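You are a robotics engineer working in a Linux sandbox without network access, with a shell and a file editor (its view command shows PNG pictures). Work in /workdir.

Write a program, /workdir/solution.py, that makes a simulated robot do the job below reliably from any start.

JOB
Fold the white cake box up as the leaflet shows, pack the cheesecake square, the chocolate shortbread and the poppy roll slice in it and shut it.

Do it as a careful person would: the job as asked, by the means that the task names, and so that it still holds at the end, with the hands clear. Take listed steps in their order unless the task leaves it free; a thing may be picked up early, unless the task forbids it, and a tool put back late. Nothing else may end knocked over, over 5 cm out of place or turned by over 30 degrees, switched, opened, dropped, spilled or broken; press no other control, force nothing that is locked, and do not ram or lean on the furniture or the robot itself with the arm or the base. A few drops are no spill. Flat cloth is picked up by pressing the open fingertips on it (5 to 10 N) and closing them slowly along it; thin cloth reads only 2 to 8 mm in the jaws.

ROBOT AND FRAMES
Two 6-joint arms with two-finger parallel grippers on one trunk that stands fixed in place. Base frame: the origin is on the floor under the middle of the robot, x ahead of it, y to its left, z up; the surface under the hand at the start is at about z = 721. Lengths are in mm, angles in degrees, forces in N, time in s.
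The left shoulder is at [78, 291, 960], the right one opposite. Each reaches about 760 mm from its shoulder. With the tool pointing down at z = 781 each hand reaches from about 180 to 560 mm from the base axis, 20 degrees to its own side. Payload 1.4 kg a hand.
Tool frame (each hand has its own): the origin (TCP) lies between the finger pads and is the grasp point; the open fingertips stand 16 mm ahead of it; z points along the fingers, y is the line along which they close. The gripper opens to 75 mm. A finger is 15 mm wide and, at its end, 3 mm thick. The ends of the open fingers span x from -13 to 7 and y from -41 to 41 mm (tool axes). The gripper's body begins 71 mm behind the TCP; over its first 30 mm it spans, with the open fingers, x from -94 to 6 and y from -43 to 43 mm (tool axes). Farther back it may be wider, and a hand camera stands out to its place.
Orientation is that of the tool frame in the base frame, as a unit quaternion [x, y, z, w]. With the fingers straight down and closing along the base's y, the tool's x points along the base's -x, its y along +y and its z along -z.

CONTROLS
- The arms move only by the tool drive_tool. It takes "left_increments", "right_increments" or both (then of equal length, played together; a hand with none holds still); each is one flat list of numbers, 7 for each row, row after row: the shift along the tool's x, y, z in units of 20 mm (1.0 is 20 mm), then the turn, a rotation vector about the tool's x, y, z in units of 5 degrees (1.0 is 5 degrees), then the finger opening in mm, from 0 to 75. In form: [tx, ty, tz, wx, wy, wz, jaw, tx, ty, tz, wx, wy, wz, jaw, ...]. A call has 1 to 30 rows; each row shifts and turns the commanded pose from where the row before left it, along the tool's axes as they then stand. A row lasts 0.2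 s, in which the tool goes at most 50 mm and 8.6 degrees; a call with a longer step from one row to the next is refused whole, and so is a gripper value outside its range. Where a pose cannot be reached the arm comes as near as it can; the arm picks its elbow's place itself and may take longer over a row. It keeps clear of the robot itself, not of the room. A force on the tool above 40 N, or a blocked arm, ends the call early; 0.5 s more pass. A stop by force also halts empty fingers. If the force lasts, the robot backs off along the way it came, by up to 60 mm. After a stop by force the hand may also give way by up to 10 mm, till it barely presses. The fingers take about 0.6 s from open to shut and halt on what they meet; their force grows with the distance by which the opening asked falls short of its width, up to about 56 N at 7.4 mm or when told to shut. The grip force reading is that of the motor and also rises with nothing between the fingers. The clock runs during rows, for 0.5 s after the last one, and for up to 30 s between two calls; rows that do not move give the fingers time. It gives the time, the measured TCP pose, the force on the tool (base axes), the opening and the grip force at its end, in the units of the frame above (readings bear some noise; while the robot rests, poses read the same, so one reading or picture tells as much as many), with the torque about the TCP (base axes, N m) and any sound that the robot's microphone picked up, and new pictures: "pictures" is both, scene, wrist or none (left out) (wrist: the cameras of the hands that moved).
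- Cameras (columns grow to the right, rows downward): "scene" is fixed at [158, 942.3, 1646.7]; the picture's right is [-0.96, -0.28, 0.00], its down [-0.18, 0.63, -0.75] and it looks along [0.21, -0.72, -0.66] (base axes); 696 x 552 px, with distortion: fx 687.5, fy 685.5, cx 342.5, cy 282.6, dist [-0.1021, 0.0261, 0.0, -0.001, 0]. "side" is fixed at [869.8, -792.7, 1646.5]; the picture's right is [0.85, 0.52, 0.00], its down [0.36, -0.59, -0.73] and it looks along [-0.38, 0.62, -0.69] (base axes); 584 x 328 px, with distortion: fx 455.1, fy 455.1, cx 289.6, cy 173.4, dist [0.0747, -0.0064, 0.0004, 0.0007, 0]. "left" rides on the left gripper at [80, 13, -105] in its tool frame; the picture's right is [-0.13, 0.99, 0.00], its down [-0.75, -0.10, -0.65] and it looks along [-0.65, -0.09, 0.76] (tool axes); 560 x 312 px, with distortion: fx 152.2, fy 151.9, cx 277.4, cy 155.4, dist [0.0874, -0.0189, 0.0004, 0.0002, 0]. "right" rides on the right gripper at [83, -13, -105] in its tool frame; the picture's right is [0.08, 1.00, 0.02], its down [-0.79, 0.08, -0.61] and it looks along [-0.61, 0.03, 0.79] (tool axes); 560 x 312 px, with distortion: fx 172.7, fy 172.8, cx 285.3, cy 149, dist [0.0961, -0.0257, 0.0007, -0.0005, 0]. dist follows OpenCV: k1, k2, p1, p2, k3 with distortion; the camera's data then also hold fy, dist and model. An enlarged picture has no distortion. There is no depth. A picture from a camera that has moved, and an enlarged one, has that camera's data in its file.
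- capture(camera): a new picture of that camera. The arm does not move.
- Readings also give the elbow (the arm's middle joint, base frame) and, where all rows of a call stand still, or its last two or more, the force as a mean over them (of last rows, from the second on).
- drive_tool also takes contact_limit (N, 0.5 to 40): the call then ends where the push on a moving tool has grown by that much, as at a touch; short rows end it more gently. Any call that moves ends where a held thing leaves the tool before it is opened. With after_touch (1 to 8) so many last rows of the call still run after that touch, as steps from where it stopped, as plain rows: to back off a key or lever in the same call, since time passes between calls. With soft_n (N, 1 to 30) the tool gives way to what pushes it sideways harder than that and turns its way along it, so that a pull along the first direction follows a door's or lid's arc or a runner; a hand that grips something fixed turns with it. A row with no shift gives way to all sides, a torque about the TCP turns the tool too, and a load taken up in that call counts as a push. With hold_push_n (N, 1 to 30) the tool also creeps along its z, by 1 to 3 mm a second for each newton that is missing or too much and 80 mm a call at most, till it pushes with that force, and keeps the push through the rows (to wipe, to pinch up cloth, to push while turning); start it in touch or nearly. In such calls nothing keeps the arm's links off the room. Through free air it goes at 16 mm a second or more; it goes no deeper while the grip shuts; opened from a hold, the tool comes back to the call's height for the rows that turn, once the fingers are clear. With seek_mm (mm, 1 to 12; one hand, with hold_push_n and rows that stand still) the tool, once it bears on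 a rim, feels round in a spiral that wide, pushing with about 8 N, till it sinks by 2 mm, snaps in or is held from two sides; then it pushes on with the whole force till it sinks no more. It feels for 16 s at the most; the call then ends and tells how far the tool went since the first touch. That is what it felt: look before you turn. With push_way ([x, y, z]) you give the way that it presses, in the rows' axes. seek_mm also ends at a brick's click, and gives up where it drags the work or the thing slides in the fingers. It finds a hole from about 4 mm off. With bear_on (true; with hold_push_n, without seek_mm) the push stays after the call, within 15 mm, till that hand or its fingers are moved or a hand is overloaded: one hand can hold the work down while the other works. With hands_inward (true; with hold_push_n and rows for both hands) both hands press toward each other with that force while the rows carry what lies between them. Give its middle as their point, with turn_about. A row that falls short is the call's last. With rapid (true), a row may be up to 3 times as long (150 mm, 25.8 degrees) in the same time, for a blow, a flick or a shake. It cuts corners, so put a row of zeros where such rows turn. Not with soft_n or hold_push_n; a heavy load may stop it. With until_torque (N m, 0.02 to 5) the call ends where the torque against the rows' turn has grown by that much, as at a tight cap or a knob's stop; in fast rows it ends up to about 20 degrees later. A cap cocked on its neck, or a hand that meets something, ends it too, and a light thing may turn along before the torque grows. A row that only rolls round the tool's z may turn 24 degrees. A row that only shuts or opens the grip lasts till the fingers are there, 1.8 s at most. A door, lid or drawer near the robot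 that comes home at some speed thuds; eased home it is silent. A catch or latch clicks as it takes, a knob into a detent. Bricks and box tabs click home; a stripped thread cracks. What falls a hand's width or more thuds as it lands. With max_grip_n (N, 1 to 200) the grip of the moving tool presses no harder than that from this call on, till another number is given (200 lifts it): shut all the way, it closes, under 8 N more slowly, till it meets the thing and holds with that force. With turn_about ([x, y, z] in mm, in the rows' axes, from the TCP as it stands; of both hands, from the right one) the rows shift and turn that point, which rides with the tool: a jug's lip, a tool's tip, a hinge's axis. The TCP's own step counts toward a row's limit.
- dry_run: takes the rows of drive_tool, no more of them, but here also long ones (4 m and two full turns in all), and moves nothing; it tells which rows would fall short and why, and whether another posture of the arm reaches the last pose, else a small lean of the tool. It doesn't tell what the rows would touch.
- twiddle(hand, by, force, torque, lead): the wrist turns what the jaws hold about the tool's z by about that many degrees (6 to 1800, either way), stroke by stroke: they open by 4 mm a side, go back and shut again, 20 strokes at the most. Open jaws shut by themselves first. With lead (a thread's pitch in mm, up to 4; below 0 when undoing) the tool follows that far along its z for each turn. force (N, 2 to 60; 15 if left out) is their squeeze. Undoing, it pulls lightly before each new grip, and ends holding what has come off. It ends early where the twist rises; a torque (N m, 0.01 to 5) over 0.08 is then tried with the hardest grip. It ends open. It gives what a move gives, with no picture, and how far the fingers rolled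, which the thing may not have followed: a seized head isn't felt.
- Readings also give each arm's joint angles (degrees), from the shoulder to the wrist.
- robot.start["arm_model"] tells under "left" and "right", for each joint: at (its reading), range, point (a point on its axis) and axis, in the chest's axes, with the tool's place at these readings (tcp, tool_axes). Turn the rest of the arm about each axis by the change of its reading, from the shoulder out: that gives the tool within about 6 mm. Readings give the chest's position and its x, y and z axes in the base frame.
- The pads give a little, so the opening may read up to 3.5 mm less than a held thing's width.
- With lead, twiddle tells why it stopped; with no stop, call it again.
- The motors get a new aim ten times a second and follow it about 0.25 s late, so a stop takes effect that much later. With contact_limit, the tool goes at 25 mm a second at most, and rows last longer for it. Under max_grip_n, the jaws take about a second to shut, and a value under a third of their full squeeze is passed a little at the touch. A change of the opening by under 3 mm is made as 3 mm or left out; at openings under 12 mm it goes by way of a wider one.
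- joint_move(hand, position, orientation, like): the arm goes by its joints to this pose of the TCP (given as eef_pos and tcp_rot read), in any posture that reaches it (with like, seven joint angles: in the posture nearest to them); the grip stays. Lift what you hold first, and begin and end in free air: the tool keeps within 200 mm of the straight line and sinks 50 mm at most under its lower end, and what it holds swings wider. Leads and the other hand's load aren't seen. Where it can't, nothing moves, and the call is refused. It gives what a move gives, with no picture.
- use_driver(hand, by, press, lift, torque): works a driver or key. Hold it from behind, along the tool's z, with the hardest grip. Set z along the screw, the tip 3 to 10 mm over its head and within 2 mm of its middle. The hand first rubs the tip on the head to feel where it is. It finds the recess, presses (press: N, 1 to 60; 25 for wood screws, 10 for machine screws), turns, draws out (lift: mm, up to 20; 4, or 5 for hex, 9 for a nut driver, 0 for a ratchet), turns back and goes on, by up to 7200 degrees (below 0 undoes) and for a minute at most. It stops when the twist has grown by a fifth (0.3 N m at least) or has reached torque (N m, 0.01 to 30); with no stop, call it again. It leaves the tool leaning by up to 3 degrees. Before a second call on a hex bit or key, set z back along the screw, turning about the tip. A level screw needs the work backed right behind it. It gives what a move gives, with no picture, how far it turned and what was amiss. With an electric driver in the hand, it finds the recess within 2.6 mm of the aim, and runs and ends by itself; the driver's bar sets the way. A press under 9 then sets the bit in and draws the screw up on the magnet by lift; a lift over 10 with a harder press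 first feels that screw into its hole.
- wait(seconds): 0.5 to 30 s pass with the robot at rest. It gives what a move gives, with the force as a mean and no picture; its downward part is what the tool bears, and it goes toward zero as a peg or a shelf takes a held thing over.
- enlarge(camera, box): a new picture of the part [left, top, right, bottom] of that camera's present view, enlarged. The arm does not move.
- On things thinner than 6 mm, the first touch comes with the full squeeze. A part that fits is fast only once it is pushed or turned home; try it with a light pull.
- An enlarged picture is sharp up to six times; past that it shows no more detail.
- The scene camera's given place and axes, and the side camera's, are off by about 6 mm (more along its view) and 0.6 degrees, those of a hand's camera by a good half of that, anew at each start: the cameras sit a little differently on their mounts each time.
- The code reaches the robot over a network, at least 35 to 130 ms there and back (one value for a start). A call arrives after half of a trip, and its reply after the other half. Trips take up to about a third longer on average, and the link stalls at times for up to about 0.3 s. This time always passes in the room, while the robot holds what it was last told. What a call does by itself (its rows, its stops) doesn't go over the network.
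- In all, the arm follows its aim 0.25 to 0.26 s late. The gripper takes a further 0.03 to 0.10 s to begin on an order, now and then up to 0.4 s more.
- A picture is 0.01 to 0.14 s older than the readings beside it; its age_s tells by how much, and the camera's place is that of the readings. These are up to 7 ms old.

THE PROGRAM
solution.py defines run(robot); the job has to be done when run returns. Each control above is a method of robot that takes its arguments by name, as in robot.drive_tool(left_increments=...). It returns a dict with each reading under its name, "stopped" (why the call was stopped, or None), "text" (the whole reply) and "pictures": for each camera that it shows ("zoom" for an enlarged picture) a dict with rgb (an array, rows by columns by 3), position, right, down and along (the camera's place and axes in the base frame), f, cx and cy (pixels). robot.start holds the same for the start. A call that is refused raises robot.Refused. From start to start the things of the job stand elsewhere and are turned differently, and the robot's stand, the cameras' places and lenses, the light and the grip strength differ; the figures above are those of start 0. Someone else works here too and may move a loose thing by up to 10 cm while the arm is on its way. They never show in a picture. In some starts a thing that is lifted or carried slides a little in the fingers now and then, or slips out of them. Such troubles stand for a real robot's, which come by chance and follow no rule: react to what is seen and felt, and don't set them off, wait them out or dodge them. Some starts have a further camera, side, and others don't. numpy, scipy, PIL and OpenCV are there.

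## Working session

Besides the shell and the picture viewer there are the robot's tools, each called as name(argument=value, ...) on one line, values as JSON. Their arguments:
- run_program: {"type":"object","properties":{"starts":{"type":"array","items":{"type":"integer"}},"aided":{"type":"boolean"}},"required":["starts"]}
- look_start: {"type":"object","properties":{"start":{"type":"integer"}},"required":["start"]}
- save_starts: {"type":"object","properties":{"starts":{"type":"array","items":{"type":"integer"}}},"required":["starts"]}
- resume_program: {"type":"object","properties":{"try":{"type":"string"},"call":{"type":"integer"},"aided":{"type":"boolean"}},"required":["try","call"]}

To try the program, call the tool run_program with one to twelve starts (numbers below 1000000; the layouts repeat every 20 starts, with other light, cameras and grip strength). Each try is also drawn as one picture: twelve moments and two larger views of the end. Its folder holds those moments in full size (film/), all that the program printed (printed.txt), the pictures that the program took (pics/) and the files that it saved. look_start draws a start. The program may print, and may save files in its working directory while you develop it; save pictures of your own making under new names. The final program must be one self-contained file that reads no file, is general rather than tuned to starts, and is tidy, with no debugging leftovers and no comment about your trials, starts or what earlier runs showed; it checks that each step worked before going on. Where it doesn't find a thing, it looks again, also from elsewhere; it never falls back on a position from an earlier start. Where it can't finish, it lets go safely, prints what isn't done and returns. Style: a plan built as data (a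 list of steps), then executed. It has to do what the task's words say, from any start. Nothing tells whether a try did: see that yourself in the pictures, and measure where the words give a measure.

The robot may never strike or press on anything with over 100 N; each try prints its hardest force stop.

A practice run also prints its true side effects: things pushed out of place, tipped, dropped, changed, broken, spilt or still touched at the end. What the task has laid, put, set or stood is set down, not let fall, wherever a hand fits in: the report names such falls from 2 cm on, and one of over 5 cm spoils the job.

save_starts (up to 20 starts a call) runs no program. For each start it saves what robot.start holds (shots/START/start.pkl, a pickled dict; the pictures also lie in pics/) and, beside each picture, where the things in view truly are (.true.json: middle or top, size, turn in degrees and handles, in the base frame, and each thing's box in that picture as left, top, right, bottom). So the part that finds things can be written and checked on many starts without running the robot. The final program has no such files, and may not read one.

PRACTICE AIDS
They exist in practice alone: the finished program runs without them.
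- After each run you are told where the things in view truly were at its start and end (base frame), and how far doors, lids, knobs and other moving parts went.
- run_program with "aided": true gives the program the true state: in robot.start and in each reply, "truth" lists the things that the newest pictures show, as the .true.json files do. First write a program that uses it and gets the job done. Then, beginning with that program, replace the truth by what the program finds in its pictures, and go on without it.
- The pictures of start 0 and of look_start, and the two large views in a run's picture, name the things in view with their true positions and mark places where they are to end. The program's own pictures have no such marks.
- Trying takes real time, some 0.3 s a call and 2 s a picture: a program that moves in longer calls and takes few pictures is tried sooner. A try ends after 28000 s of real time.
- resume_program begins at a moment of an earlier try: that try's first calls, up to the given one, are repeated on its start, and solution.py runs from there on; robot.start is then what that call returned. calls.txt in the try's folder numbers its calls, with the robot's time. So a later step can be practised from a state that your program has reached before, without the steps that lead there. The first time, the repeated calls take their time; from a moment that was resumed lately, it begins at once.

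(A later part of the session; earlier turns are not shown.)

```bash
cd /workdir && cat src/40_rig.py src/50_view.py src/52_eyes.py
```

```text
# ---------------------------------------------------------------- moving

ARM_GAP = 18.                                       # least room between the two arms


def gap(a, b):
    """Least distance between two sets of balls."""
    (p, r), (q, s) = a, b
    p, q = p.reshape(-1, 3), q.reshape(-1, 3)
    return (cdist(p, q) - np.resize(r, len(p))[:, None] - np.resize(s, len(q))).min()


def raised(T, height):
    return pose(height * Z) @ T


def backed(T, distance):
    return T @ pose(-distance * Z)


class Rig:
    """Moves the two arms by true poses."""

    def __init__(self, robot):
        self.robot = robot
        self.reply = robot.start
        self.arms = {h: Arm(robot.start, h) for h in HANDS}
        self.heard = ""
        self.room = Room(721.)
        self.clutter = cKDTree(np.zeros((1, 3)))

    def other(self, hand):
        return HANDS[hand == "left"]

    def take(self, reply):
        self.reply = reply
        self.heard += reply.get("heard") or ""
        for arm in self.arms.values():
            arm.read(reply)

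    def wait(self, seconds):
        self.take(self.robot.wait(seconds=seconds))

    def rows(self, paths):
        """The drive rows of {hand: [Way, ...]}, and the entry that each row belongs to."""
        rows, entries = {h: [] for h in paths}, []
        for i in range(max(map(len, paths.values()))):
            aims = {h: self.arms[h].aim(p[min(i, len(p) - 1)]) for h, p in paths.items()}
            n = 1 + int(max(max(apart(self.arms[h].command, T) / vec(45, 8)) for h, T in aims.items()))
            entries += [i] * n
            for h, T in aims.items():
                arm = self.arms[h]
                stops = [blend(arm.command, T, k / n) for k in range(n + 1)]
                for A, B in zip(stops, stops[1:]):
                    step = inv(A) @ B
                    rows[h].append([*step[:3, 3] / 20, *np.degrees(rotvec(step[:3, :3])) / 5, arm.jaw])
                arm.command = T
        return rows, entries

    def play(self, paths, slips=3, **options):
        """Drive the hands along their ways; the card may slip in the fingers so many times."""
        resting = {h: [Way(arm.goal, arm.jaw, arm.push)] for h, arm in self.arms.items()}
        rows, entries = self.rows(paths)
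        for i in range(0, len(entries), 30):
            self.take(self.robot.drive_tool(**options, **{
                h + "_increments": [float(x) for r in rows[h][i:i + 30] for x in r] for h in rows}))
            trace(self, paths)
            why = self.reply["stopped"] or any("out of reach" in key for key in self.reply) and "out of reach"
            if why:
                self.anchor()
                row = re.search(r"row (\d+)", why)
                if "held thing" not in why or not slips:
                    raise Failure(why)
                k = entries[min(i + (int(row[1]) if row else 30), len(entries)) - 1]
                return self.play({**resting, **{h: p[min(k, len(p) - 1):] for h, p in paths.items()}},
                                 slips - 1, **options)

    def anchor(self):
        """Make sure of the poses that the motors aim at, since rows only add to them."""
        for hand, arm in self.arms.items():
            for shift in ([0, 0, 0], [10, 0, 10], [25, 15 * arm.side, 25]):
                T = pose(shift) @ arm.reading
                try:
                    self.take(self.robot.joint_move(hand=hand, position=T[:3, 3].tolist(),
                                                    orientation=Rotation.from_matrix(T[:3, :3]).as_quat().tolist()))
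                    break
                except self.robot.Refused:
                    T = arm.reading
            arm.restart(T)

    def line(self, hand, *goals, jaw=None, push=FREE, step=20., swing=5., after=None):
        """Rows along straight lines through the goals; the push changes gradually."""
        arm = self.arms[hand]
        at, opening, now = after or Way(arm.goal, arm.jaw, arm.push)
        poses, rows = [], []
        for goal in goals:
            n = 1 + int(max(apart(at, goal) / vec(step, swing)))
            poses += [blend(at, goal, (k + 1) / n) for k in range(n)]
            at = goal
        while poses or np.linalg.norm(push - now) > 1e-6:
            now = push + (now - push) * max(0, 1 - 3 / (np.linalg.norm((push - now)[:3]) + 1e-9))
            rows.append(Way(poses.pop(0) if poses else at, opening if jaw is None else jaw, now))
        return rows

    def move(self, hand, *goals, **how):
        return self.play({hand: self.line(hand, *goals, **how)})

    def follow(self, hand, *knots, step=8., swing=4.):
        """Go through some ways, with pose and opening changing together."""
        arm = self.arms[hand]
        rows = []
        for a, b in zip((Way(arm.goal, arm.jaw, arm.push), *knots), knots):
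            n = 1 + int(max(*apart(a.pose, b.pose) / vec(step, swing), abs(b.jaw - a.jaw) / 14))
            rows += [Way(blend(a.pose, b.pose, s), a.jaw + s * (b.jaw - a.jaw), a.push + s * (b.push - a.push))
                     for s in np.arange(1, n + 1) / n]
        self.play({hand: rows})

    def jaws(self, hand, opening, **options):
        arm = self.arms[hand]
        rows = 2 + int(abs(opening - arm.width) / 25)
        return self.play({hand: [Way(arm.goal, opening, arm.push)] * rows}, **options)

    def settle(self, hand, tolerance=1.5, tries=2):
        """Take out what friction has left of the way to the goal."""
        arm = self.arms[hand]
        for _ in range(tries):
            if np.linalg.norm(apply(arm.pose, TIP) - apply(arm.goal, TIP)) < tolerance:
                break
            e = arm.q_goal + arm.bend(arm.q_goal) - arm.q - arm.bend(arm.q, arm.way)
            matters = np.abs(e) * np.linalg.norm(arm.jacobian(arm.q, TIP)[1][:3], axis=0) > .6
            arm.trim = arm.trim + np.where(matters, e, 0)
            arm.lead = np.where(matters & (e * arm.lead < 0), .6 * np.sign(e), arm.lead)
            self.play({hand: [Way(arm.goal, arm.jaw, arm.push)]})
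        arm.trim = np.zeros(6)

    def sweep(self, hand, poses, jaw):
        """The balls of an arm at each of some poses."""
        arm = self.arms[hand]
        return arm.balls(arm.ik(poses)[0], jaw)

    def body(self, hand):
        arm = self.arms[hand]
        return arm.balls(np.array([arm.q, arm.ik(arm.command)[0]]), arm.width)

    def gaps(self, hand, q, jaw):
        """An arm's distance from the other arm, from the robot's body and from all else."""
        p, r = self.arms[hand].balls(q, jaw)
        free = np.min([p[..., 2] - self.room.table, self.room.from_things(p),
                       self.clutter.query(p, distance_upper_bound=100)[0]], 0)
        return vec(gap((p, r), self.body(self.other(hand))), from_body(self.arms[hand], q, jaw).min(), (free - r).min())

    def route(self, hand, goal):
        """Joint angles along a free way to a pose, or None."""
        arm, here, random = self.arms[hand], self.arms[hand].goal, np.random.default_rng(0)
        gaps = partial(self.gaps, hand, jaw=max(arm.width, arm.jaw))
        wanted = np.minimum(gaps(arm.ik([here, goal])[0]) - 2, vec(ARM_GAP + 15, 15, 22))
        tries = [[]] + [[raised(T, max(0, top - T[2, 3])) for T in (here, goal)]
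                        for top in max(here[2, 3], goal[2, 3]) + vec(0, 30, 60, 100, 150)]
        for k in range(240):
            shift = random.normal(size=3) * (20 + k / 3) + vec(0, arm.side * k / 3, 40)
            via = pose(shift) @ blend(here, goal, random.uniform())
            tries.append([[via], [raised(here, 50), via, raised(goal, 50)],
                          [pose(shift) @ here, pose(shift) @ goal]][k % 3])
        best, shortfall = None, 8
        for poses in tries:
            knots, spare = arm.ik([here, *poses, goal])
            if shortfall > 0 and (spare[1:-1] > 4).all():
                q = np.vstack([np.linspace(a, b, 2 + int(np.abs((b - a) / np.radians([2, 2, 2, 3, 3, 4])).max()))[1:]
                               for a, b in zip(knots, knots[1:])])
                if (lack := (wanted - gaps(q)).max()) < shortfall:
                    best, shortfall = q, lack
        return best

    def travel(self, hand, goal, jaw=None):
        """Go through free air; the other arm makes room where it has to."""
        arm = self.arms[hand]
        if gap(self.sweep(hand, [goal], 75), self.body(self.other(hand))) < ARM_GAP - 5:
            self.park(self.other(hand))
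        q = self.route(hand, goal)
        if q is None and not self.arms[self.other(hand)].push.any():
            self.park(self.other(hand))
            q = self.route(hand, goal)
        if q is None:
            raise Failure(f"the {hand} hand has no free way")
        ways = [Way(T, arm.jaw, FREE) for T in arm.fk(q[1::2])]
        return self.play({hand: ways + [Way(goal, arm.jaw if jaw is None else jaw, FREE)] * 2})

    def park(self, hand):
        arm = self.arms[hand]
        for x, y, z in ((200, 40, 190), (180, 0, 230), (160, 90, 200)):
            goal = placed(vec(*arm.foot[:2], self.room.table) + [x, arm.side * y, z], downward(180 - 25 * arm.side, -10))
            if max(apart(arm.goal, goal)) < 3:
                return
            q = self.route(hand, goal)
            if q is not None:
                return self.play({hand: [Way(T, arm.jaw, FREE) for T in (*arm.fk(q[1::2]), goal)]})
        raise Failure(f"the {hand} hand cannot get out of the way")

    def retreat(self):
        """Let go of everything and draw the hands back."""
        for hand, arm in self.arms.items():
            T, holding = arm.goal, arm.grip > 2 and arm.width > .6
            with suppress(Failure):
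                self.play({hand: [Way(T, arm.width + 14 * holding)] * 3}, max_grip_n=200)
            with suppress(Failure):
                if T[2, 3] < self.room.table + 85:
                    self.move(hand, raised(backed(T, 12), 12), raised(backed(T, 20), 60), step=12)


# ---------------------------------------------------------------- pictures

WIDEST = 3.2                                        # squared tangent up to which the lens model holds

Match = namedtuple("Match", "panel points normals rim offsets found")


def best_steps(strength, reach, least):
    """Where along each profile (half pixels apart) the likeliest step is, and if there is one."""
    offsets = (np.arange(strength.shape[1]) - (strength.shape[1] - 1) / 2) / 2
    peak = (strength >= np.roll(strength, 1, 1)) & (strength >= np.roll(strength, -1, 1)) & (strength > least)
    merit = (peak * np.minimum(strength, 3 * least) * np.exp(-(offsets / reach) ** 2))[:, 1:-1]
    i, j = np.arange(len(merit)), merit.argmax(1) + 1
    a, b, c = strength[i, j - 1], strength[i, j], strength[i, j + 1]
    return offsets[j] + (a - c) / np.minimum(a - 2 * b + c, -1e-3) / 4, merit.max(1) > 0


class View:
    """A picture and the place that it was taken from.

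    Its layers are brightness and tone. Tone is red against blue: 0 on the table, 1 on white
    card, and far more on anything baked."""

    def __init__(self, picture, table, arm=None, palette=None):
        self.rgb = np.asarray(picture["rgb"])
        self.f, self.c = vec(picture["f"], picture.get("fy", picture["f"])), vec(picture["cx"], picture["cy"])
        self.lens = np.array(picture.get("dist", np.zeros(5)), float)
        axes = np.array([picture["right"], picture["down"], picture["along"]]).T
        self.T = self.given = pose(picture["position"], Rotation.from_matrix(axes).as_matrix())
        self.arm = arm
        if arm:
            self.posture = arm.q, arm.way, arm.push
            self.mount = inv(arm.fk(arm.q)) @ self.given
            self.T = self.place(arm.errors)
        logs = np.log(cv2.GaussianBlur(self.rgb.astype(np.float32), (0, 0), .7) + 8)
        light, warmth = logs.mean(2), logs[..., 0] - logs[..., 2]
        white, cool, warm = self.palette = self.gauge(light, warmth, table) if palette is None else palette
        self.layers = np.float32(np.dstack([light - white, (warmth - cool) / (warm - cool)]))

    def gauge(self, light, warmth, table):
        """The brightness of white, and the warmth of table and card where the two meet."""
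        self.layers = np.dstack([light, *(f(warmth, disc(3)) for f in (cv2.erode, cv2.dilate)),
                                 cv2.erode(light, disc(3))])
        samples, seen = self.read(GROUND[30:160:2, 50:-50:2] + table * Z)
        bright, cool, warm, darkest = samples[seen].T if seen.any() else self.layers.reshape(-1, 4).T
        white = np.percentile(bright, 75)
        rim = (darkest > white - .7) & (warm - cool > .12) & (warm - cool < .7)
        return white, *((np.median(cool[rim]), np.median(warm[rim])) if rim.sum() > 8 else (-.2, .1))

    def place(self, errors):
        q, way, push = self.posture
        return self.arm.fk(q + self.arm.bend(q, way, errors, push)) @ twist(errors[6:12], self.mount[:3, 3]) @ self.mount

    def sway(self):
        """The camera's shift and turn for a unit of each of the arm's errors."""
        here = inv(self.place(self.arm.errors))
        moves = [self.place(self.arm.errors + step) @ here for step in .01 * np.eye(len(Arm.PRIOR))]
        return np.array([np.r_[T[:3, 3], rotvec(T[:3, :3])] for T in moves]).T / .01

    def project(self, points):
        """Pixels, and whether they are in the picture."""
        p = (points - self.T[:3, 3]) @ self.T[:3, :3]
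        x, y = np.moveaxis(p[..., :2] / np.maximum(p[..., 2:], 1), -1, 0)
        r = np.minimum(x * x + y * y, WIDEST)
        k1, k2, p1, p2 = self.lens[:4]
        grow = 1 + r * (k1 + k2 * r) + 2 * (p1 * y + p2 * x)
        pixels = np.stack([x * grow + p2 * r, y * grow + p1 * r], -1) * self.f + self.c
        size = np.array(self.rgb.shape[1::-1])
        return pixels, (p[..., 2] > 15) & (r < WIDEST) & (np.abs(pixels - size / 2) < size / 2 - 3).all(-1)

    def sample(self, pixels):
        return np.stack([map_coordinates(layer, np.moveaxis(pixels, -1, 0), order=1, mode="nearest")
                         for layer in self.layers.T], -1)

    def read(self, points):
        pixels, seen = self.project(points)
        return self.sample(pixels), seen

    def kinds(self, points):
        """Whether table, something white or something baked is seen in line with some points."""
        samples, seen = self.read(points)
        light, tone = np.moveaxis(samples, -1, 0)
        lit = seen & (light > -1.1)
        return np.array([lit & (tone > -.7) & (tone < .45), lit & (tone > .55) & (tone < 2), seen & (tone > 2)])

    def profiles(self, pixels, normals, reach):
        steps = np.arange(-reach - 1, reach + 1.1, .5)
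        return np.moveaxis(self.sample(pixels[:, None] + steps[:, None] * normals[:, None]), -1, 0)

    def leverage(self, points, normals):
        """Pixels along the normals for each millimetre that the points shift."""
        moved = self.project(points[:, None] + np.r_[np.zeros((1, 3)), np.eye(3) / 10])[0]
        return 10 * np.einsum("nij,nj->ni", moved[:, 1:] - moved[:, :1], normals)

    def match(self, box, reach, names=NAMES):
        """The box's edge points that are in sight, and how far off they are found in the picture."""
        eye = self.T[:3, 3]
        folds = np.array([box.folds[name] for name in NAMES])
        use = np.isin(EDGES.panel, [NAMES.index(n) for n in names]) & (EDGES.cut | (folds[EDGES.panel] > 40))
        panel, point, out, cut = (column[use] for column in EDGES)
        frames = np.array([box.frame(name) for name in NAMES])[panel]
        points = np.einsum("nij,nj->ni", frames[:, :3, :3], point) + frames[:, :3, 3]
        out, face = np.einsum("nij,nj->ni", frames[:, :3, :3], out), frames[:, :3, 2]
        across = np.cross(points - eye, np.cross(face, out))
        across /= np.linalg.norm(across, axis=1)[:, None]
        slant = (across * out).sum(1)
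        across *= np.sign(slant)[:, None]
        points = points + CARD / 2 * np.where(cut[:, None], np.sign((across * face).sum(1))[:, None] * face, across)
        pixels, seen = self.project(points)
        along = self.project(points + np.cross(face, out))[0] - pixels
        normals = along[:, ::-1] * [1, -1] / (np.linalg.norm(along, axis=1)[:, None] + 1e-9)
        normals *= np.sign(((self.project(points + across)[0] - pixels) * normals).sum(1))[:, None]
        inside, outside = (box.sight(eye, points + side * across) for side in (-3, 4))
        inside[panel, np.arange(len(panel))] = np.nan
        seen &= ~(inside > 6).any(0) & ~(outside > -8).any(0)
        rim = np.isnan(outside).all(0)
        light, tone = self.profiles(pixels, normals, reach)
        seen &= light[:, light.shape[1] // 2 - 4:][:, :9].max(1) > -1.1
        darker, tone = np.minimum(light[:, :-4], light[:, 4:]), np.clip(tone, -.3, 1.3)
        fall = (tone[:, :-4] - tone[:, 4:]) * (darker > -1.3)
        rise = (light[:, 4:] - light[:, :-4]) * (darker > -1.7)
        shaded = face[:, 2:] * np.sign(((eye - points) * face).sum(1))[:, None] < .7
        strength = np.where(rim[:, None], fall + 1.5 * shaded * rise, 3 * np.abs(rise) * (reach < 5))
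        offsets, found = best_steps(strength, reach, .2)
        return Match(*(column[seen] for column in (panel, points, normals, rim, offsets, found)))


# ---------------------------------------------------------------- finding the box

def search(views, box, turns, reach):
    """The shift and turn of the box that best cover what is white and leave the table bare."""
    half = int(380 / CELL)
    cloud, centre = box.cloud(), box.T[:3, 3]
    layer = np.rint((cloud[:, 2] - centre[2]) / 17)
    maps = {}
    for k in np.unique(layer[layer < 5]):
        table, white, _ = sum(view.kinds(GROUND + (centre[2] + 17 * k) * Z) * 1. for view in views)
        maps[k] = np.float32((white / 2 - table) / np.maximum(1, table + white))
    found = []
    for angle in turns:
        spots, score = np.rint((cloud - centre) @ rot(Z, angle).T / CELL).astype(int)[:, :2] + half, 0
        for k, evidence in maps.items():
            shape = np.zeros((2 * half + 1,) * 2, np.float32)
            shape[tuple(spots[layer == k].T)] = 1
            shape = cv2.morphologyEx(shape, cv2.MORPH_CLOSE, np.ones((5, 5)))
            if k == 0:
                shape = 2 * shape - cv2.erode(shape, disc(6)) - cv2.dilate(shape, disc(5))
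            score = score + cv2.filter2D(evidence, -1, shape, borderType=cv2.BORDER_CONSTANT)
        score = np.where(around(centre) < reach, score, -np.inf)
        found.append((score.max(), angle, GROUND.reshape(-1, 3)[score.argmax()]))
    _, angle, spot = max(found, key=lambda f: f[0])
    return box.moved(pose(spot + centre[2] * Z, rot(Z, angle) @ box.T[:3, :3]))


def looseness(view, box, surveying):
    """By how many millimetres and degrees a camera may be off; a hand is trusted most near the box."""
    if surveying:
        return np.repeat([.6, .1] if view.arm else [15, 1.5], 3)
    distance = np.linalg.norm(box.cloud() - view.T[:3, 3], axis=1).min() if view.arm else 0
    return np.repeat([.7, .12], 3) * np.clip((distance / 170) ** 2, 1, 5)


def fit(views, box, doubts, reaches, arms=(), panels=NAMES):
    """Fit the box's place and the doubtful folds to its edges; with arms, their errors too.

    Gives the box and how sure it is: the standard errors of x, y, z, turn and those folds."""
    names, n = list(doubts), len(Arm.PRIOR)
    own = 5 + len(names)
    first = own + n * len(arms)
    spread = np.r_[30, 30, 10 if arms else .01, 8, list(doubts.values()), .5, np.tile(Arm.SPREAD, len(arms)),
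                   np.ravel([looseness(view, box, bool(arms)) for view in views])]
    x = np.zeros(len(spread))
    x[own:first] = np.ravel([arm.errors - Arm.PRIOR for arm in arms])
    sways = [view.sway() if view.arm in arms else None for view in views]

    def adopt():
        for i, arm in enumerate(arms):
            arm.errors = Arm.PRIOR + x[own + n * i:][:n]
        for view, jitter in zip(views, x[first:].reshape(-1, 6)):
            T = view.place(view.arm.errors) if view.arm else view.given
            view.T = twist(jitter, T[:3, 3]) @ T
        return Box(pose(box.T[:3, 3] + x[:3], rot(Z, x[3]) @ box.T[:3, :3]), {
            **box.folds, **{name: box.folds[name] + dx for name, dx in zip(names, x[4:])}})

    def turning(point, axis):
        return np.radians(np.r_[np.cross(point, axis), axis])

    for reach in reaches:
        shape, rows, misses = adopt(), [], []
        hinges = [turning(shape.at(name, *PANELS[name].hinge), shape.frame(name)[:3, :3] @ PANELS[name].axis)
                  for name in names]
        moves = np.array([*np.eye(6)[:3], turning(shape.T[:3, 3], Z), *hinges]).T
        for k, view in enumerate(views):
            found = view.match(shape, reach, panels)
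            panel, points, normals, rim, offsets, _ = (column[found.found] for column in found)
            pull = view.leverage(points, normals)
            pull = np.c_[pull, np.cross(points, pull)]
            J = np.zeros((len(pull), len(x)))
            J[:, :own - 1], J[:, own - 1] = pull @ moves, rim
            for i, name in enumerate(names):
                J[:, 4 + i] *= np.isin(panel, [NAMES.index(member) for member in family(name)])
            if view.arm in arms:
                J[:, own + n * arms.index(view.arm):][:, :n] = -pull @ sways[k]
            J[:, first + 6 * k:][:, :6] = -pull @ np.array(
                [*np.eye(6)[:3], *(turning(view.T[:3, 3], axis) for axis in np.eye(3))]).T
            rows.append(J)
            misses.append(offsets - x[own - 1] * rim)
        J, miss, step, scale = np.vstack(rows), np.hstack(misses), np.zeros(len(x)), max(.8, reach / 3.5)
        for _ in range(4):
            weight = (scale + (miss - J @ step) ** 2 / scale) ** -2
            H = J.T @ (J * weight[:, None]) + np.diag(spread ** -2)
            step = np.linalg.solve(H, J.T @ (weight * miss) - x / spread ** 2)
        x += step
    return adopt(), np.sqrt(np.diag(np.linalg.inv(H)))[:own - 1]


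def support(views, box, names=NAMES):
    """The share of the edge points in sight that are found where the box has them, and their number."""
    good = np.hstack([m.found & (np.abs(m.offsets) < 1.3) for m in (view.match(box, 2, names) for view in views)])
    return good.sum() / max(1, len(good)), good.sum()


def credit(views, box, names=NAMES, reach=2):
    """Edge points found near where the box has them, less half of those that are missed."""
    return sum((1.5 * m.found * np.exp(-(1.5 * m.offsets / reach) ** 2) - .5).sum()
               for m in (view.match(box, reach, names) for view in views))


def track(views, last, expected):
    """The box in some pictures, from how it was last seen and the folds that it should have got since."""
    steady = [name for name in NAMES if not any(name in family(other) for other in expected)]
    doubts = {name: 8. if name in expected else .7 for name in NAMES[1:]}

    def scanned(box):
        for name, likeliest in expected.items():
            box = max((box.folded({name: angle}) for angle in range(-12, 125, 4)), key=lambda shape: (
                credit(views, shape, family(name), 3) - abs(shape.folds[name] - likeliest) ** .5))
        return box

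    def fits(box):
        box = fit(views, box, {}, (14, 9, 6, 4, 3), panels=steady)[0]
        seeds = [scanned(box)] + [fit(views, shape, dict.fromkeys(expected, 8.), (14, 9, 6))[0]
                                  for shape in (box, last.moved(box.T)) if expected]
        for seed in seeds:
            shape = fit(views, seed, doubts, (4, 3, 2, 2))[0]
            yield credit(views, shape), support(views, shape)[0], shape

    best = max(fits(last.folded(expected)), key=by_merit)
    if best[1] < .7:
        best = max(best, *fits(search(views, last.folded(expected), range(-40, 41, 4), 170)), key=by_merit)
    return fit(views, best[2], {}, (4, 2))[0]


def find_blank(views, arms, table):
    """The flat blank, whichever way round it fits better, while the arms' errors are unknown."""
    def fitted(guess):
        for arm in arms:
            arm.errors = Arm.PRIOR
        return fit(views, guess, {}, (24, 18, 12, 8, 5, 3, 2), arms)[0]

    first = search(views, Box(pose([350, 0, table + CARD / 2])), range(-90, 90, 4), 600)
    second = search(views, first, range(168, 193, 4), 300)
    return fitted(max(first, second, key=lambda guess: support(views, fitted(guess))[1]))
```

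```bash
cd /workdir && cat src/54_room.py src/56_look.py
```

```text
# ---------------------------------------------------------------- the table and the pastries

TALL = 290.                                         # taken for the height of what can't be seen past
PASTRIES = {"cheesecake square": 4, "chocolate shortbread": 4, "poppy roll slice": 20}     # corners; the paler first

Pastry = namedtuple("Pastry", "foot yaw width height corners")


def footprint(points):
    """The cells of the map under a cloud of points."""
    marks = np.zeros(GROUND.shape[:2], np.uint8)
    marks[cells(points)] = 1
    return cv2.morphologyEx(marks, cv2.MORPH_CLOSE, np.ones((5, 5))) > 0


def votes(views, z):
    """For each cell at some height: how many views see table, white and baked things there."""
    return sum(view.kinds(GROUND + z * Z) * 1 for view in views)


def chart_room(views, table, covered):
    """For each cell: how far it lies from the table's near edge, and how high things may stand on it.

    Whatever stands on a cell is lower than any ray that passes over it and ends on the table."""
    blue, white, baked = votes(views, table)
    framed = sum(view.project(GROUND + table * Z)[1] * 1 for view in views)
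    bare = np.uint8(blue >= np.maximum(np.clip((white + baked) / 2, 1, 3), framed / 5))
    bare = cv2.morphologyEx(bare, cv2.MORPH_OPEN, disc(2))
    patches = cv2.connectedComponents(cv2.morphologyEx(bare | covered, cv2.MORPH_CLOSE, disc(2)))[1]
    clear = patches == np.median(patches[covered])
    seen = clear & (bare > 0)
    front = GROUND[seen.argmax(0), np.arange(seen.shape[1])][seen.any(0)]
    pairs = np.random.default_rng(0).choice(front, (200, 2))
    origin, inward = max(((a, unit(np.cross(b - a, Z))) for a, b in pairs if b[1] > a[1]),
                         key=lambda line: (np.abs((front - line[0]) @ line[1]) < 5).sum())
    depth, along = (GROUND - origin) @ inward, GROUND @ np.cross(Z, inward)
    ends = np.percentile(along[seen & (np.abs(depth - 90) < 80)], (.3, 99.7))
    beyond = np.abs(along - np.clip(along, *ends))
    heights = np.full(bare.shape, TALL, np.float32)
    for height in (110, 80, 55, 35, 20, 10):
        heights[votes(views, table + height)[0] >= 2] = height
    under_arms = (from_shelf(GROUND + SHELF[0][2] * Z) < 70) & (white + baked < 4)
    heights[clear | under_arms | (depth < 12)] = 0
    heights = cv2.medianBlur(cv2.morphologyEx(heights, cv2.MORPH_OPEN, disc(2)), 5)
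    return depth, np.where((beyond > 8) & ~covered, np.clip(beyond - 50, 55, TALL), heights)


def prism(pastry):
    angles = pastry.yaw + (np.arange(pastry.corners) + .5) * 360 / pastry.corners
    ring = np.c_[cosd(angles), sind(angles), 0 * angles] * pastry.width / 2 / cosd(180 / pastry.corners)
    return pastry.foot + np.r_[ring, ring + pastry.height * Z]


def fit_pastry(views, guess, spread):
    """Fit place, turn, width and height to the outline; gives the share of it that then fits."""
    def shaped(x):
        return Pastry(guess.foot + [*x[:2], 0], *(guess[1:4] + x[2:]), guess.corners)

    x, spread = np.zeros(5), np.array(spread, float)
    for reach in (10, 7, 5, 3, 2):
        corners, rows, misses, count = prism(shaped(x)), [np.zeros((0, 5))], [[]], 0
        moves = np.stack([prism(shaped(x + step)) - corners for step in np.eye(5)], -1)
        for view in views:
            pixels, seen = view.project(corners)
            if not seen.all():
                continue
            hull = cv2.convexHull(np.float32(pixels), returnPoints=False)[:, 0]
            sides = pixels[np.roll(hull, -1)] - pixels[hull]
            lengths = np.linalg.norm(sides, axis=1)
            at = np.interp((np.arange(48) + .5) / 48 * lengths.sum(), np.r_[0, lengths.cumsum()], np.arange(len(hull) + 1))
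            side, share = at.astype(int), (at % 1)[:, None]
            mix = np.eye(len(corners))[hull[side]] * (1 - share) + np.eye(len(corners))[np.roll(hull, -1)[side]] * share
            normals = sides[side, ::-1] * [1, -1] / lengths[side, None]
            light, tone = view.profiles(mix @ pixels, normals, reach)
            tone = np.clip(tone, 1, 3.5)
            offsets, found = best_steps((tone[:, :-4] - tone[:, 4:]) * (light[:, 4:] > -1.3), reach, .5)
            rows.append(np.einsum("ni,nc,cij->nj", view.leverage(mix @ corners, normals), mix, moves)[found])
            misses.append(offsets[found] - .5)
            count += (found | (light[:, -1] > -1.3)).sum()
        J, miss, scale = np.vstack(rows), np.hstack(misses), max(1, reach / 2.5)
        weight = (scale + miss ** 2 / scale) ** -2
        x += np.linalg.solve(J.T @ (J * weight[:, None]) + np.diag(spread ** -2), J.T @ (weight * miss) - x / spread ** 2)
    return shaped(x), (np.abs(miss) < 1.2).sum() / max(count, 30)


def presence(views, box, pastry):
    """How many views show a pastry at its place, less those that show the place empty."""
    points, total = pastry.foot + np.mgrid[-10:11:10, -10:11:10, 13:14].reshape(3, -1).T, 0.
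    for view in views:
        table, white, baked = view.kinds(points) & ~(box.sight(view.T[:3, 3], points) > 0).any(0)
        total += baked.mean() - ((table | white) & (view.read(points)[0][:, 0] > -.7)).mean()
    return total


def find_pastries(views, table, where, names):
    """Those of some pastries that lie on certain cells of the map."""
    blue, white, baked = votes(views, table + 12)
    evidence = np.float32(where & (baked > 1.5 * (blue + white)))
    evidence, found = cv2.filter2D(evidence, -1, np.float32(disc(6) / disc(6).sum())), []
    while evidence.max() > .55 and len(found) < 12:
        foot = GROUND.reshape(-1, 3)[cv2.blur(evidence, (3, 3)).argmax()] + (table + 1) * Z
        evidence[around(foot) < 46] = 0
        near = sorted((view for view in views if view.kinds(foot[None] + 12 * Z)[2]),
                      key=lambda view: np.linalg.norm(view.T[:3, 3] - foot))[:8]
        pastry, share = max((fit_pastry(near, Pastry(foot, yaw, 51., 21., corners), (15, 15, 25, 3, 2))
                             for yaw, corners in ((0, 20), (0, 4), (30, 4), (60, 4))), key=lambda f: f[1])
        top = pastry.foot + pastry.height * Z + np.mgrid[-15:16:6, -15:16:6, :1].reshape(3, -1).T
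        if share > (.65 if len(near) > 4 else .55):
            found.append((share, np.median([view.read(top)[0][:, 0] for view in near]), pastry))
    distinct = []
    for _, light, pastry in sorted(found, key=lambda f: -f[0]):
        if all(np.linalg.norm(pastry.foot - other.foot) > 40 for _, other in distinct):
            distinct.append((light, pastry))
    named = {}
    for corners in set(PASTRIES.values()):
        alike = [name for name in PASTRIES if name in names and PASTRIES[name] == corners]
        shaped = [f for f in distinct if f[1].corners == corners][:len(alike)]
        named.update(zip(alike, (pastry for _, pastry in sorted(shaped, key=lambda f: -f[0]))))
    return named


# ---------------------------------------------------------------- looking

class Eyes:
    """Keeps track of the box and of what stands round it."""

    def __init__(self, rig):
        self.rig, self.box, self.heights, self.pastries = rig, None, None, {}
        self.palettes, self.scene = {}, None        # what the survey tells about the cameras

    def snap(self, camera):
        picture = self.rig.robot.capture(camera=camera)["pictures"][camera]
        view = View(picture, self.rig.room.table, self.rig.arms.get(camera), self.palettes.get(camera))
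        if camera == "scene" and self.scene is not None:
            view.T = view.given = self.scene
        return view

    def aboard(self, name):
        """Whether a pastry lies on the card."""
        return name in self.pastries and (self.box.sight(self.pastries[name].foot + 12 * Z,
                                                         self.pastries[name].foot[None] - 5 * Z) > 0).any()

    def believe(self, box):
        for name in filter(self.aboard, PASTRIES):
            pastry, shift = self.pastries[name], box.T @ inv(self.box.T)
            self.pastries[name] = pastry._replace(foot=apply(shift, pastry.foot), yaw=pastry.yaw + heading(shift[:3, 0]))
        self.box, self.rig.clutter = box, cKDTree(box.cloud())

    def overview(self):
        """Pictures of the whole table from both hands."""
        rig, views = self.rig, []
        for hand in sorted(HANDS, key=lambda h: rig.arms[h].side * rig.arms[h].goal[1, 3]):
            arm = rig.arms[hand]
            rig.park(rig.other(hand))
            rig.travel(hand, placed([290, 70 * arm.side, rig.room.table + 215], downward(180, 8)), 75)
            views.append(self.snap(hand))
            rig.park(hand)
            views.append(self.snap(hand))
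        return views

    def chart(self, views, blank):
        """Map the table and find the pastries in pictures that all show the flat blank at one place."""
        shares = [support([view], blank)[0] for view in views if len(view.match(blank, 2).points) > 60]
        if len(shares) < 4 or sorted(shares)[1] < .35:
            raise Failure("the flat blank is not seen lying still")
        self.pastries = {}
        self.believe(blank)
        table = blank.T[2, 3] - CARD / 2
        depth, self.heights = chart_room(views, table, footprint(blank.cloud()))
        self.rig.room = Room(table, depth)
        self.seek(views, PASTRIES)

    def seek(self, views, names):
        """Search the table for some pastries."""
        room = self.rig.room
        where = (room.depth > 0) & (cv2.erode(np.float32(self.heights), disc(5)) < TALL)
        for name in set(self.pastries) - set(names):
            where &= around(self.pastries[name].foot) > 42
        bulky = cv2.dilate(cv2.erode(np.uint8(self.heights > 55), disc(6)), disc(9))
        for name, pastry in find_pastries(views, room.table, where, names).items():
            note("found", name, pastry.foot)
            self.pastries[name] = pastry
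            self.heights = np.minimum(self.heights, np.where(around(pastry.foot) < np.where(bulky, 46, 100), 1, TALL))
        self.furnish()

    def furnish(self, but=None):
        """Tell the arms what stands on the table."""
        heights, room = np.float32(self.heights), self.rig.room
        for pastry in (self.pastries[name] for name in self.pastries if name != but and not self.aboard(name)):
            outline = np.transpose(cells(prism(pastry)[:pastry.corners])[::-1])
            heights = cv2.fillPoly(heights.copy(), [np.int32(outline)], pastry.height + 6)
        self.rig.room = Room(room.table, room.depth, heights)

    def stances(self, view, count):
        """Postures from which pictures of the blank tell most about the errors of a view's arm."""
        rig, arm, random = self.rig, view.arm, np.random.default_rng(1)
        probe, choices = copy(view), []
        outline = apply(self.box.T, EDGES.point[EDGES.cut])
        for _ in range(3000):
            tip = self.box.at("base", *random.uniform([-140, -350, 65], [140, 200, 170]))
            T = placed(tip, turn(random.uniform(-.65, .65, 3) * [1, 1, 0]) @ downward(random.uniform(0, 360)))
            q, spare = arm.ik(T)
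            if spare < 12 or len(choices) >= 12 * count:
                continue
            probe.posture, probe.T = (q, 0., FREE), T @ probe.mount
            pixels, seen = probe.project(outline)
            if np.mean(seen & (pixels[:, 1] < probe.c[1] + 10)) > .4 and (rig.gaps(arm.name, q, 75) > (45, 25, 45)).all():
                sway = probe.sway()
                sway = np.r_[sway[:3] - skew(tip) @ sway[3:], 300 * sway[3:]]
                choices.append((T, q, np.c_[sway, np.eye(6)[:, :3], np.r_[np.cross(Z, tip), 300 * Z] / 57]))
        doubt, chosen = np.diag(np.r_[Arm.SPREAD, 5, 5, 5, .5] ** 2), []
        for _ in range(min(count, len(choices))):
            gains = [np.linalg.det(np.eye(6) + J @ doubt @ J.T) for _, _, J in choices]
            chosen.append(choices.pop(int(np.argmax(gains))))
            J = chosen[-1][2]
            doubt = np.linalg.inv(np.linalg.inv(doubt) + J.T @ J)
        while chosen:
            yield chosen.pop(int(np.argmin([np.abs(q - arm.q).sum() for _, q, _ in chosen])))[0]

    def survey(self):
        """Find the flat blank, and learn the errors of arms and cameras from its known outline."""
        rig, arms = self.rig, list(self.rig.arms.values())
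        first = {camera: self.snap(camera) for camera in rig.robot.start["pictures"]}
        views = [*first.values(), *self.overview()]
        self.chart(views, find_blank(views, arms, rig.room.table))
        for hand in HANDS:
            for T in self.stances(first[hand], 10):
                if rig.route(hand, T) is not None:
                    rig.travel(hand, T)
                    views.append(self.snap(hand))
            rig.park(hand)
        self.chart(views, fit(views, self.box, {}, (12, 8, 5, 3, 2, 2), arms)[0])
        self.scene = first["scene"].T
        self.palettes = {"scene": first["scene"].palette, **{
            arm.name: np.median([view.palette for view in views if view.arm is arm], 0) for arm in arms}}

    def look(self, expected=None, elsewhere=False):
        """See how the box lies and is folded, and follow the pastries that have left their places."""
        views = self.overview() if elsewhere else [self.snap(hand) for hand in HANDS]
        views.append(self.snap("scene"))
        box = track(views, self.box, expected or {})
        share, count = support(views, box)
        note("share", share * 100, count)
        if share < .38 or count < 40:
            raise Failure("the box is not to be made out")
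        self.believe(box)
        gone = [name for name in PASTRIES if name not in self.pastries or presence(views, box, self.pastries[name]) < -.5]
        if gone:
            note("gone", gone)
            self.seek(views, gone)
        return views

    def locate(self, name):
        """Make sure where a pastry is."""
        for elsewhere in (False, True):
            views = self.look(elsewhere=elsewhere)
            if name in self.pastries and presence(views, self.box, self.pastries[name]) > .4:
                return self.pastries[name]
        self.pastries.pop(name, None)
        raise Failure(f"the {name} is not to be seen")

    def inspect(self, hand, name):
        """A pastry as a hand sees it from close above."""
        known, view = self.pastries[name], self.snap(hand)
        pastry, share = fit_pastry([view], known, (8, 8, 10 if known.corners == 4 else .01, 3, 2))
        note("inspect", share * 100, pastry.foot - known.foot, pastry.yaw - known.yaw)
        if share < .35 or presence([view], self.box, pastry) < -.3:
            raise Failure(f"the {name} has moved")
        return pastry
```

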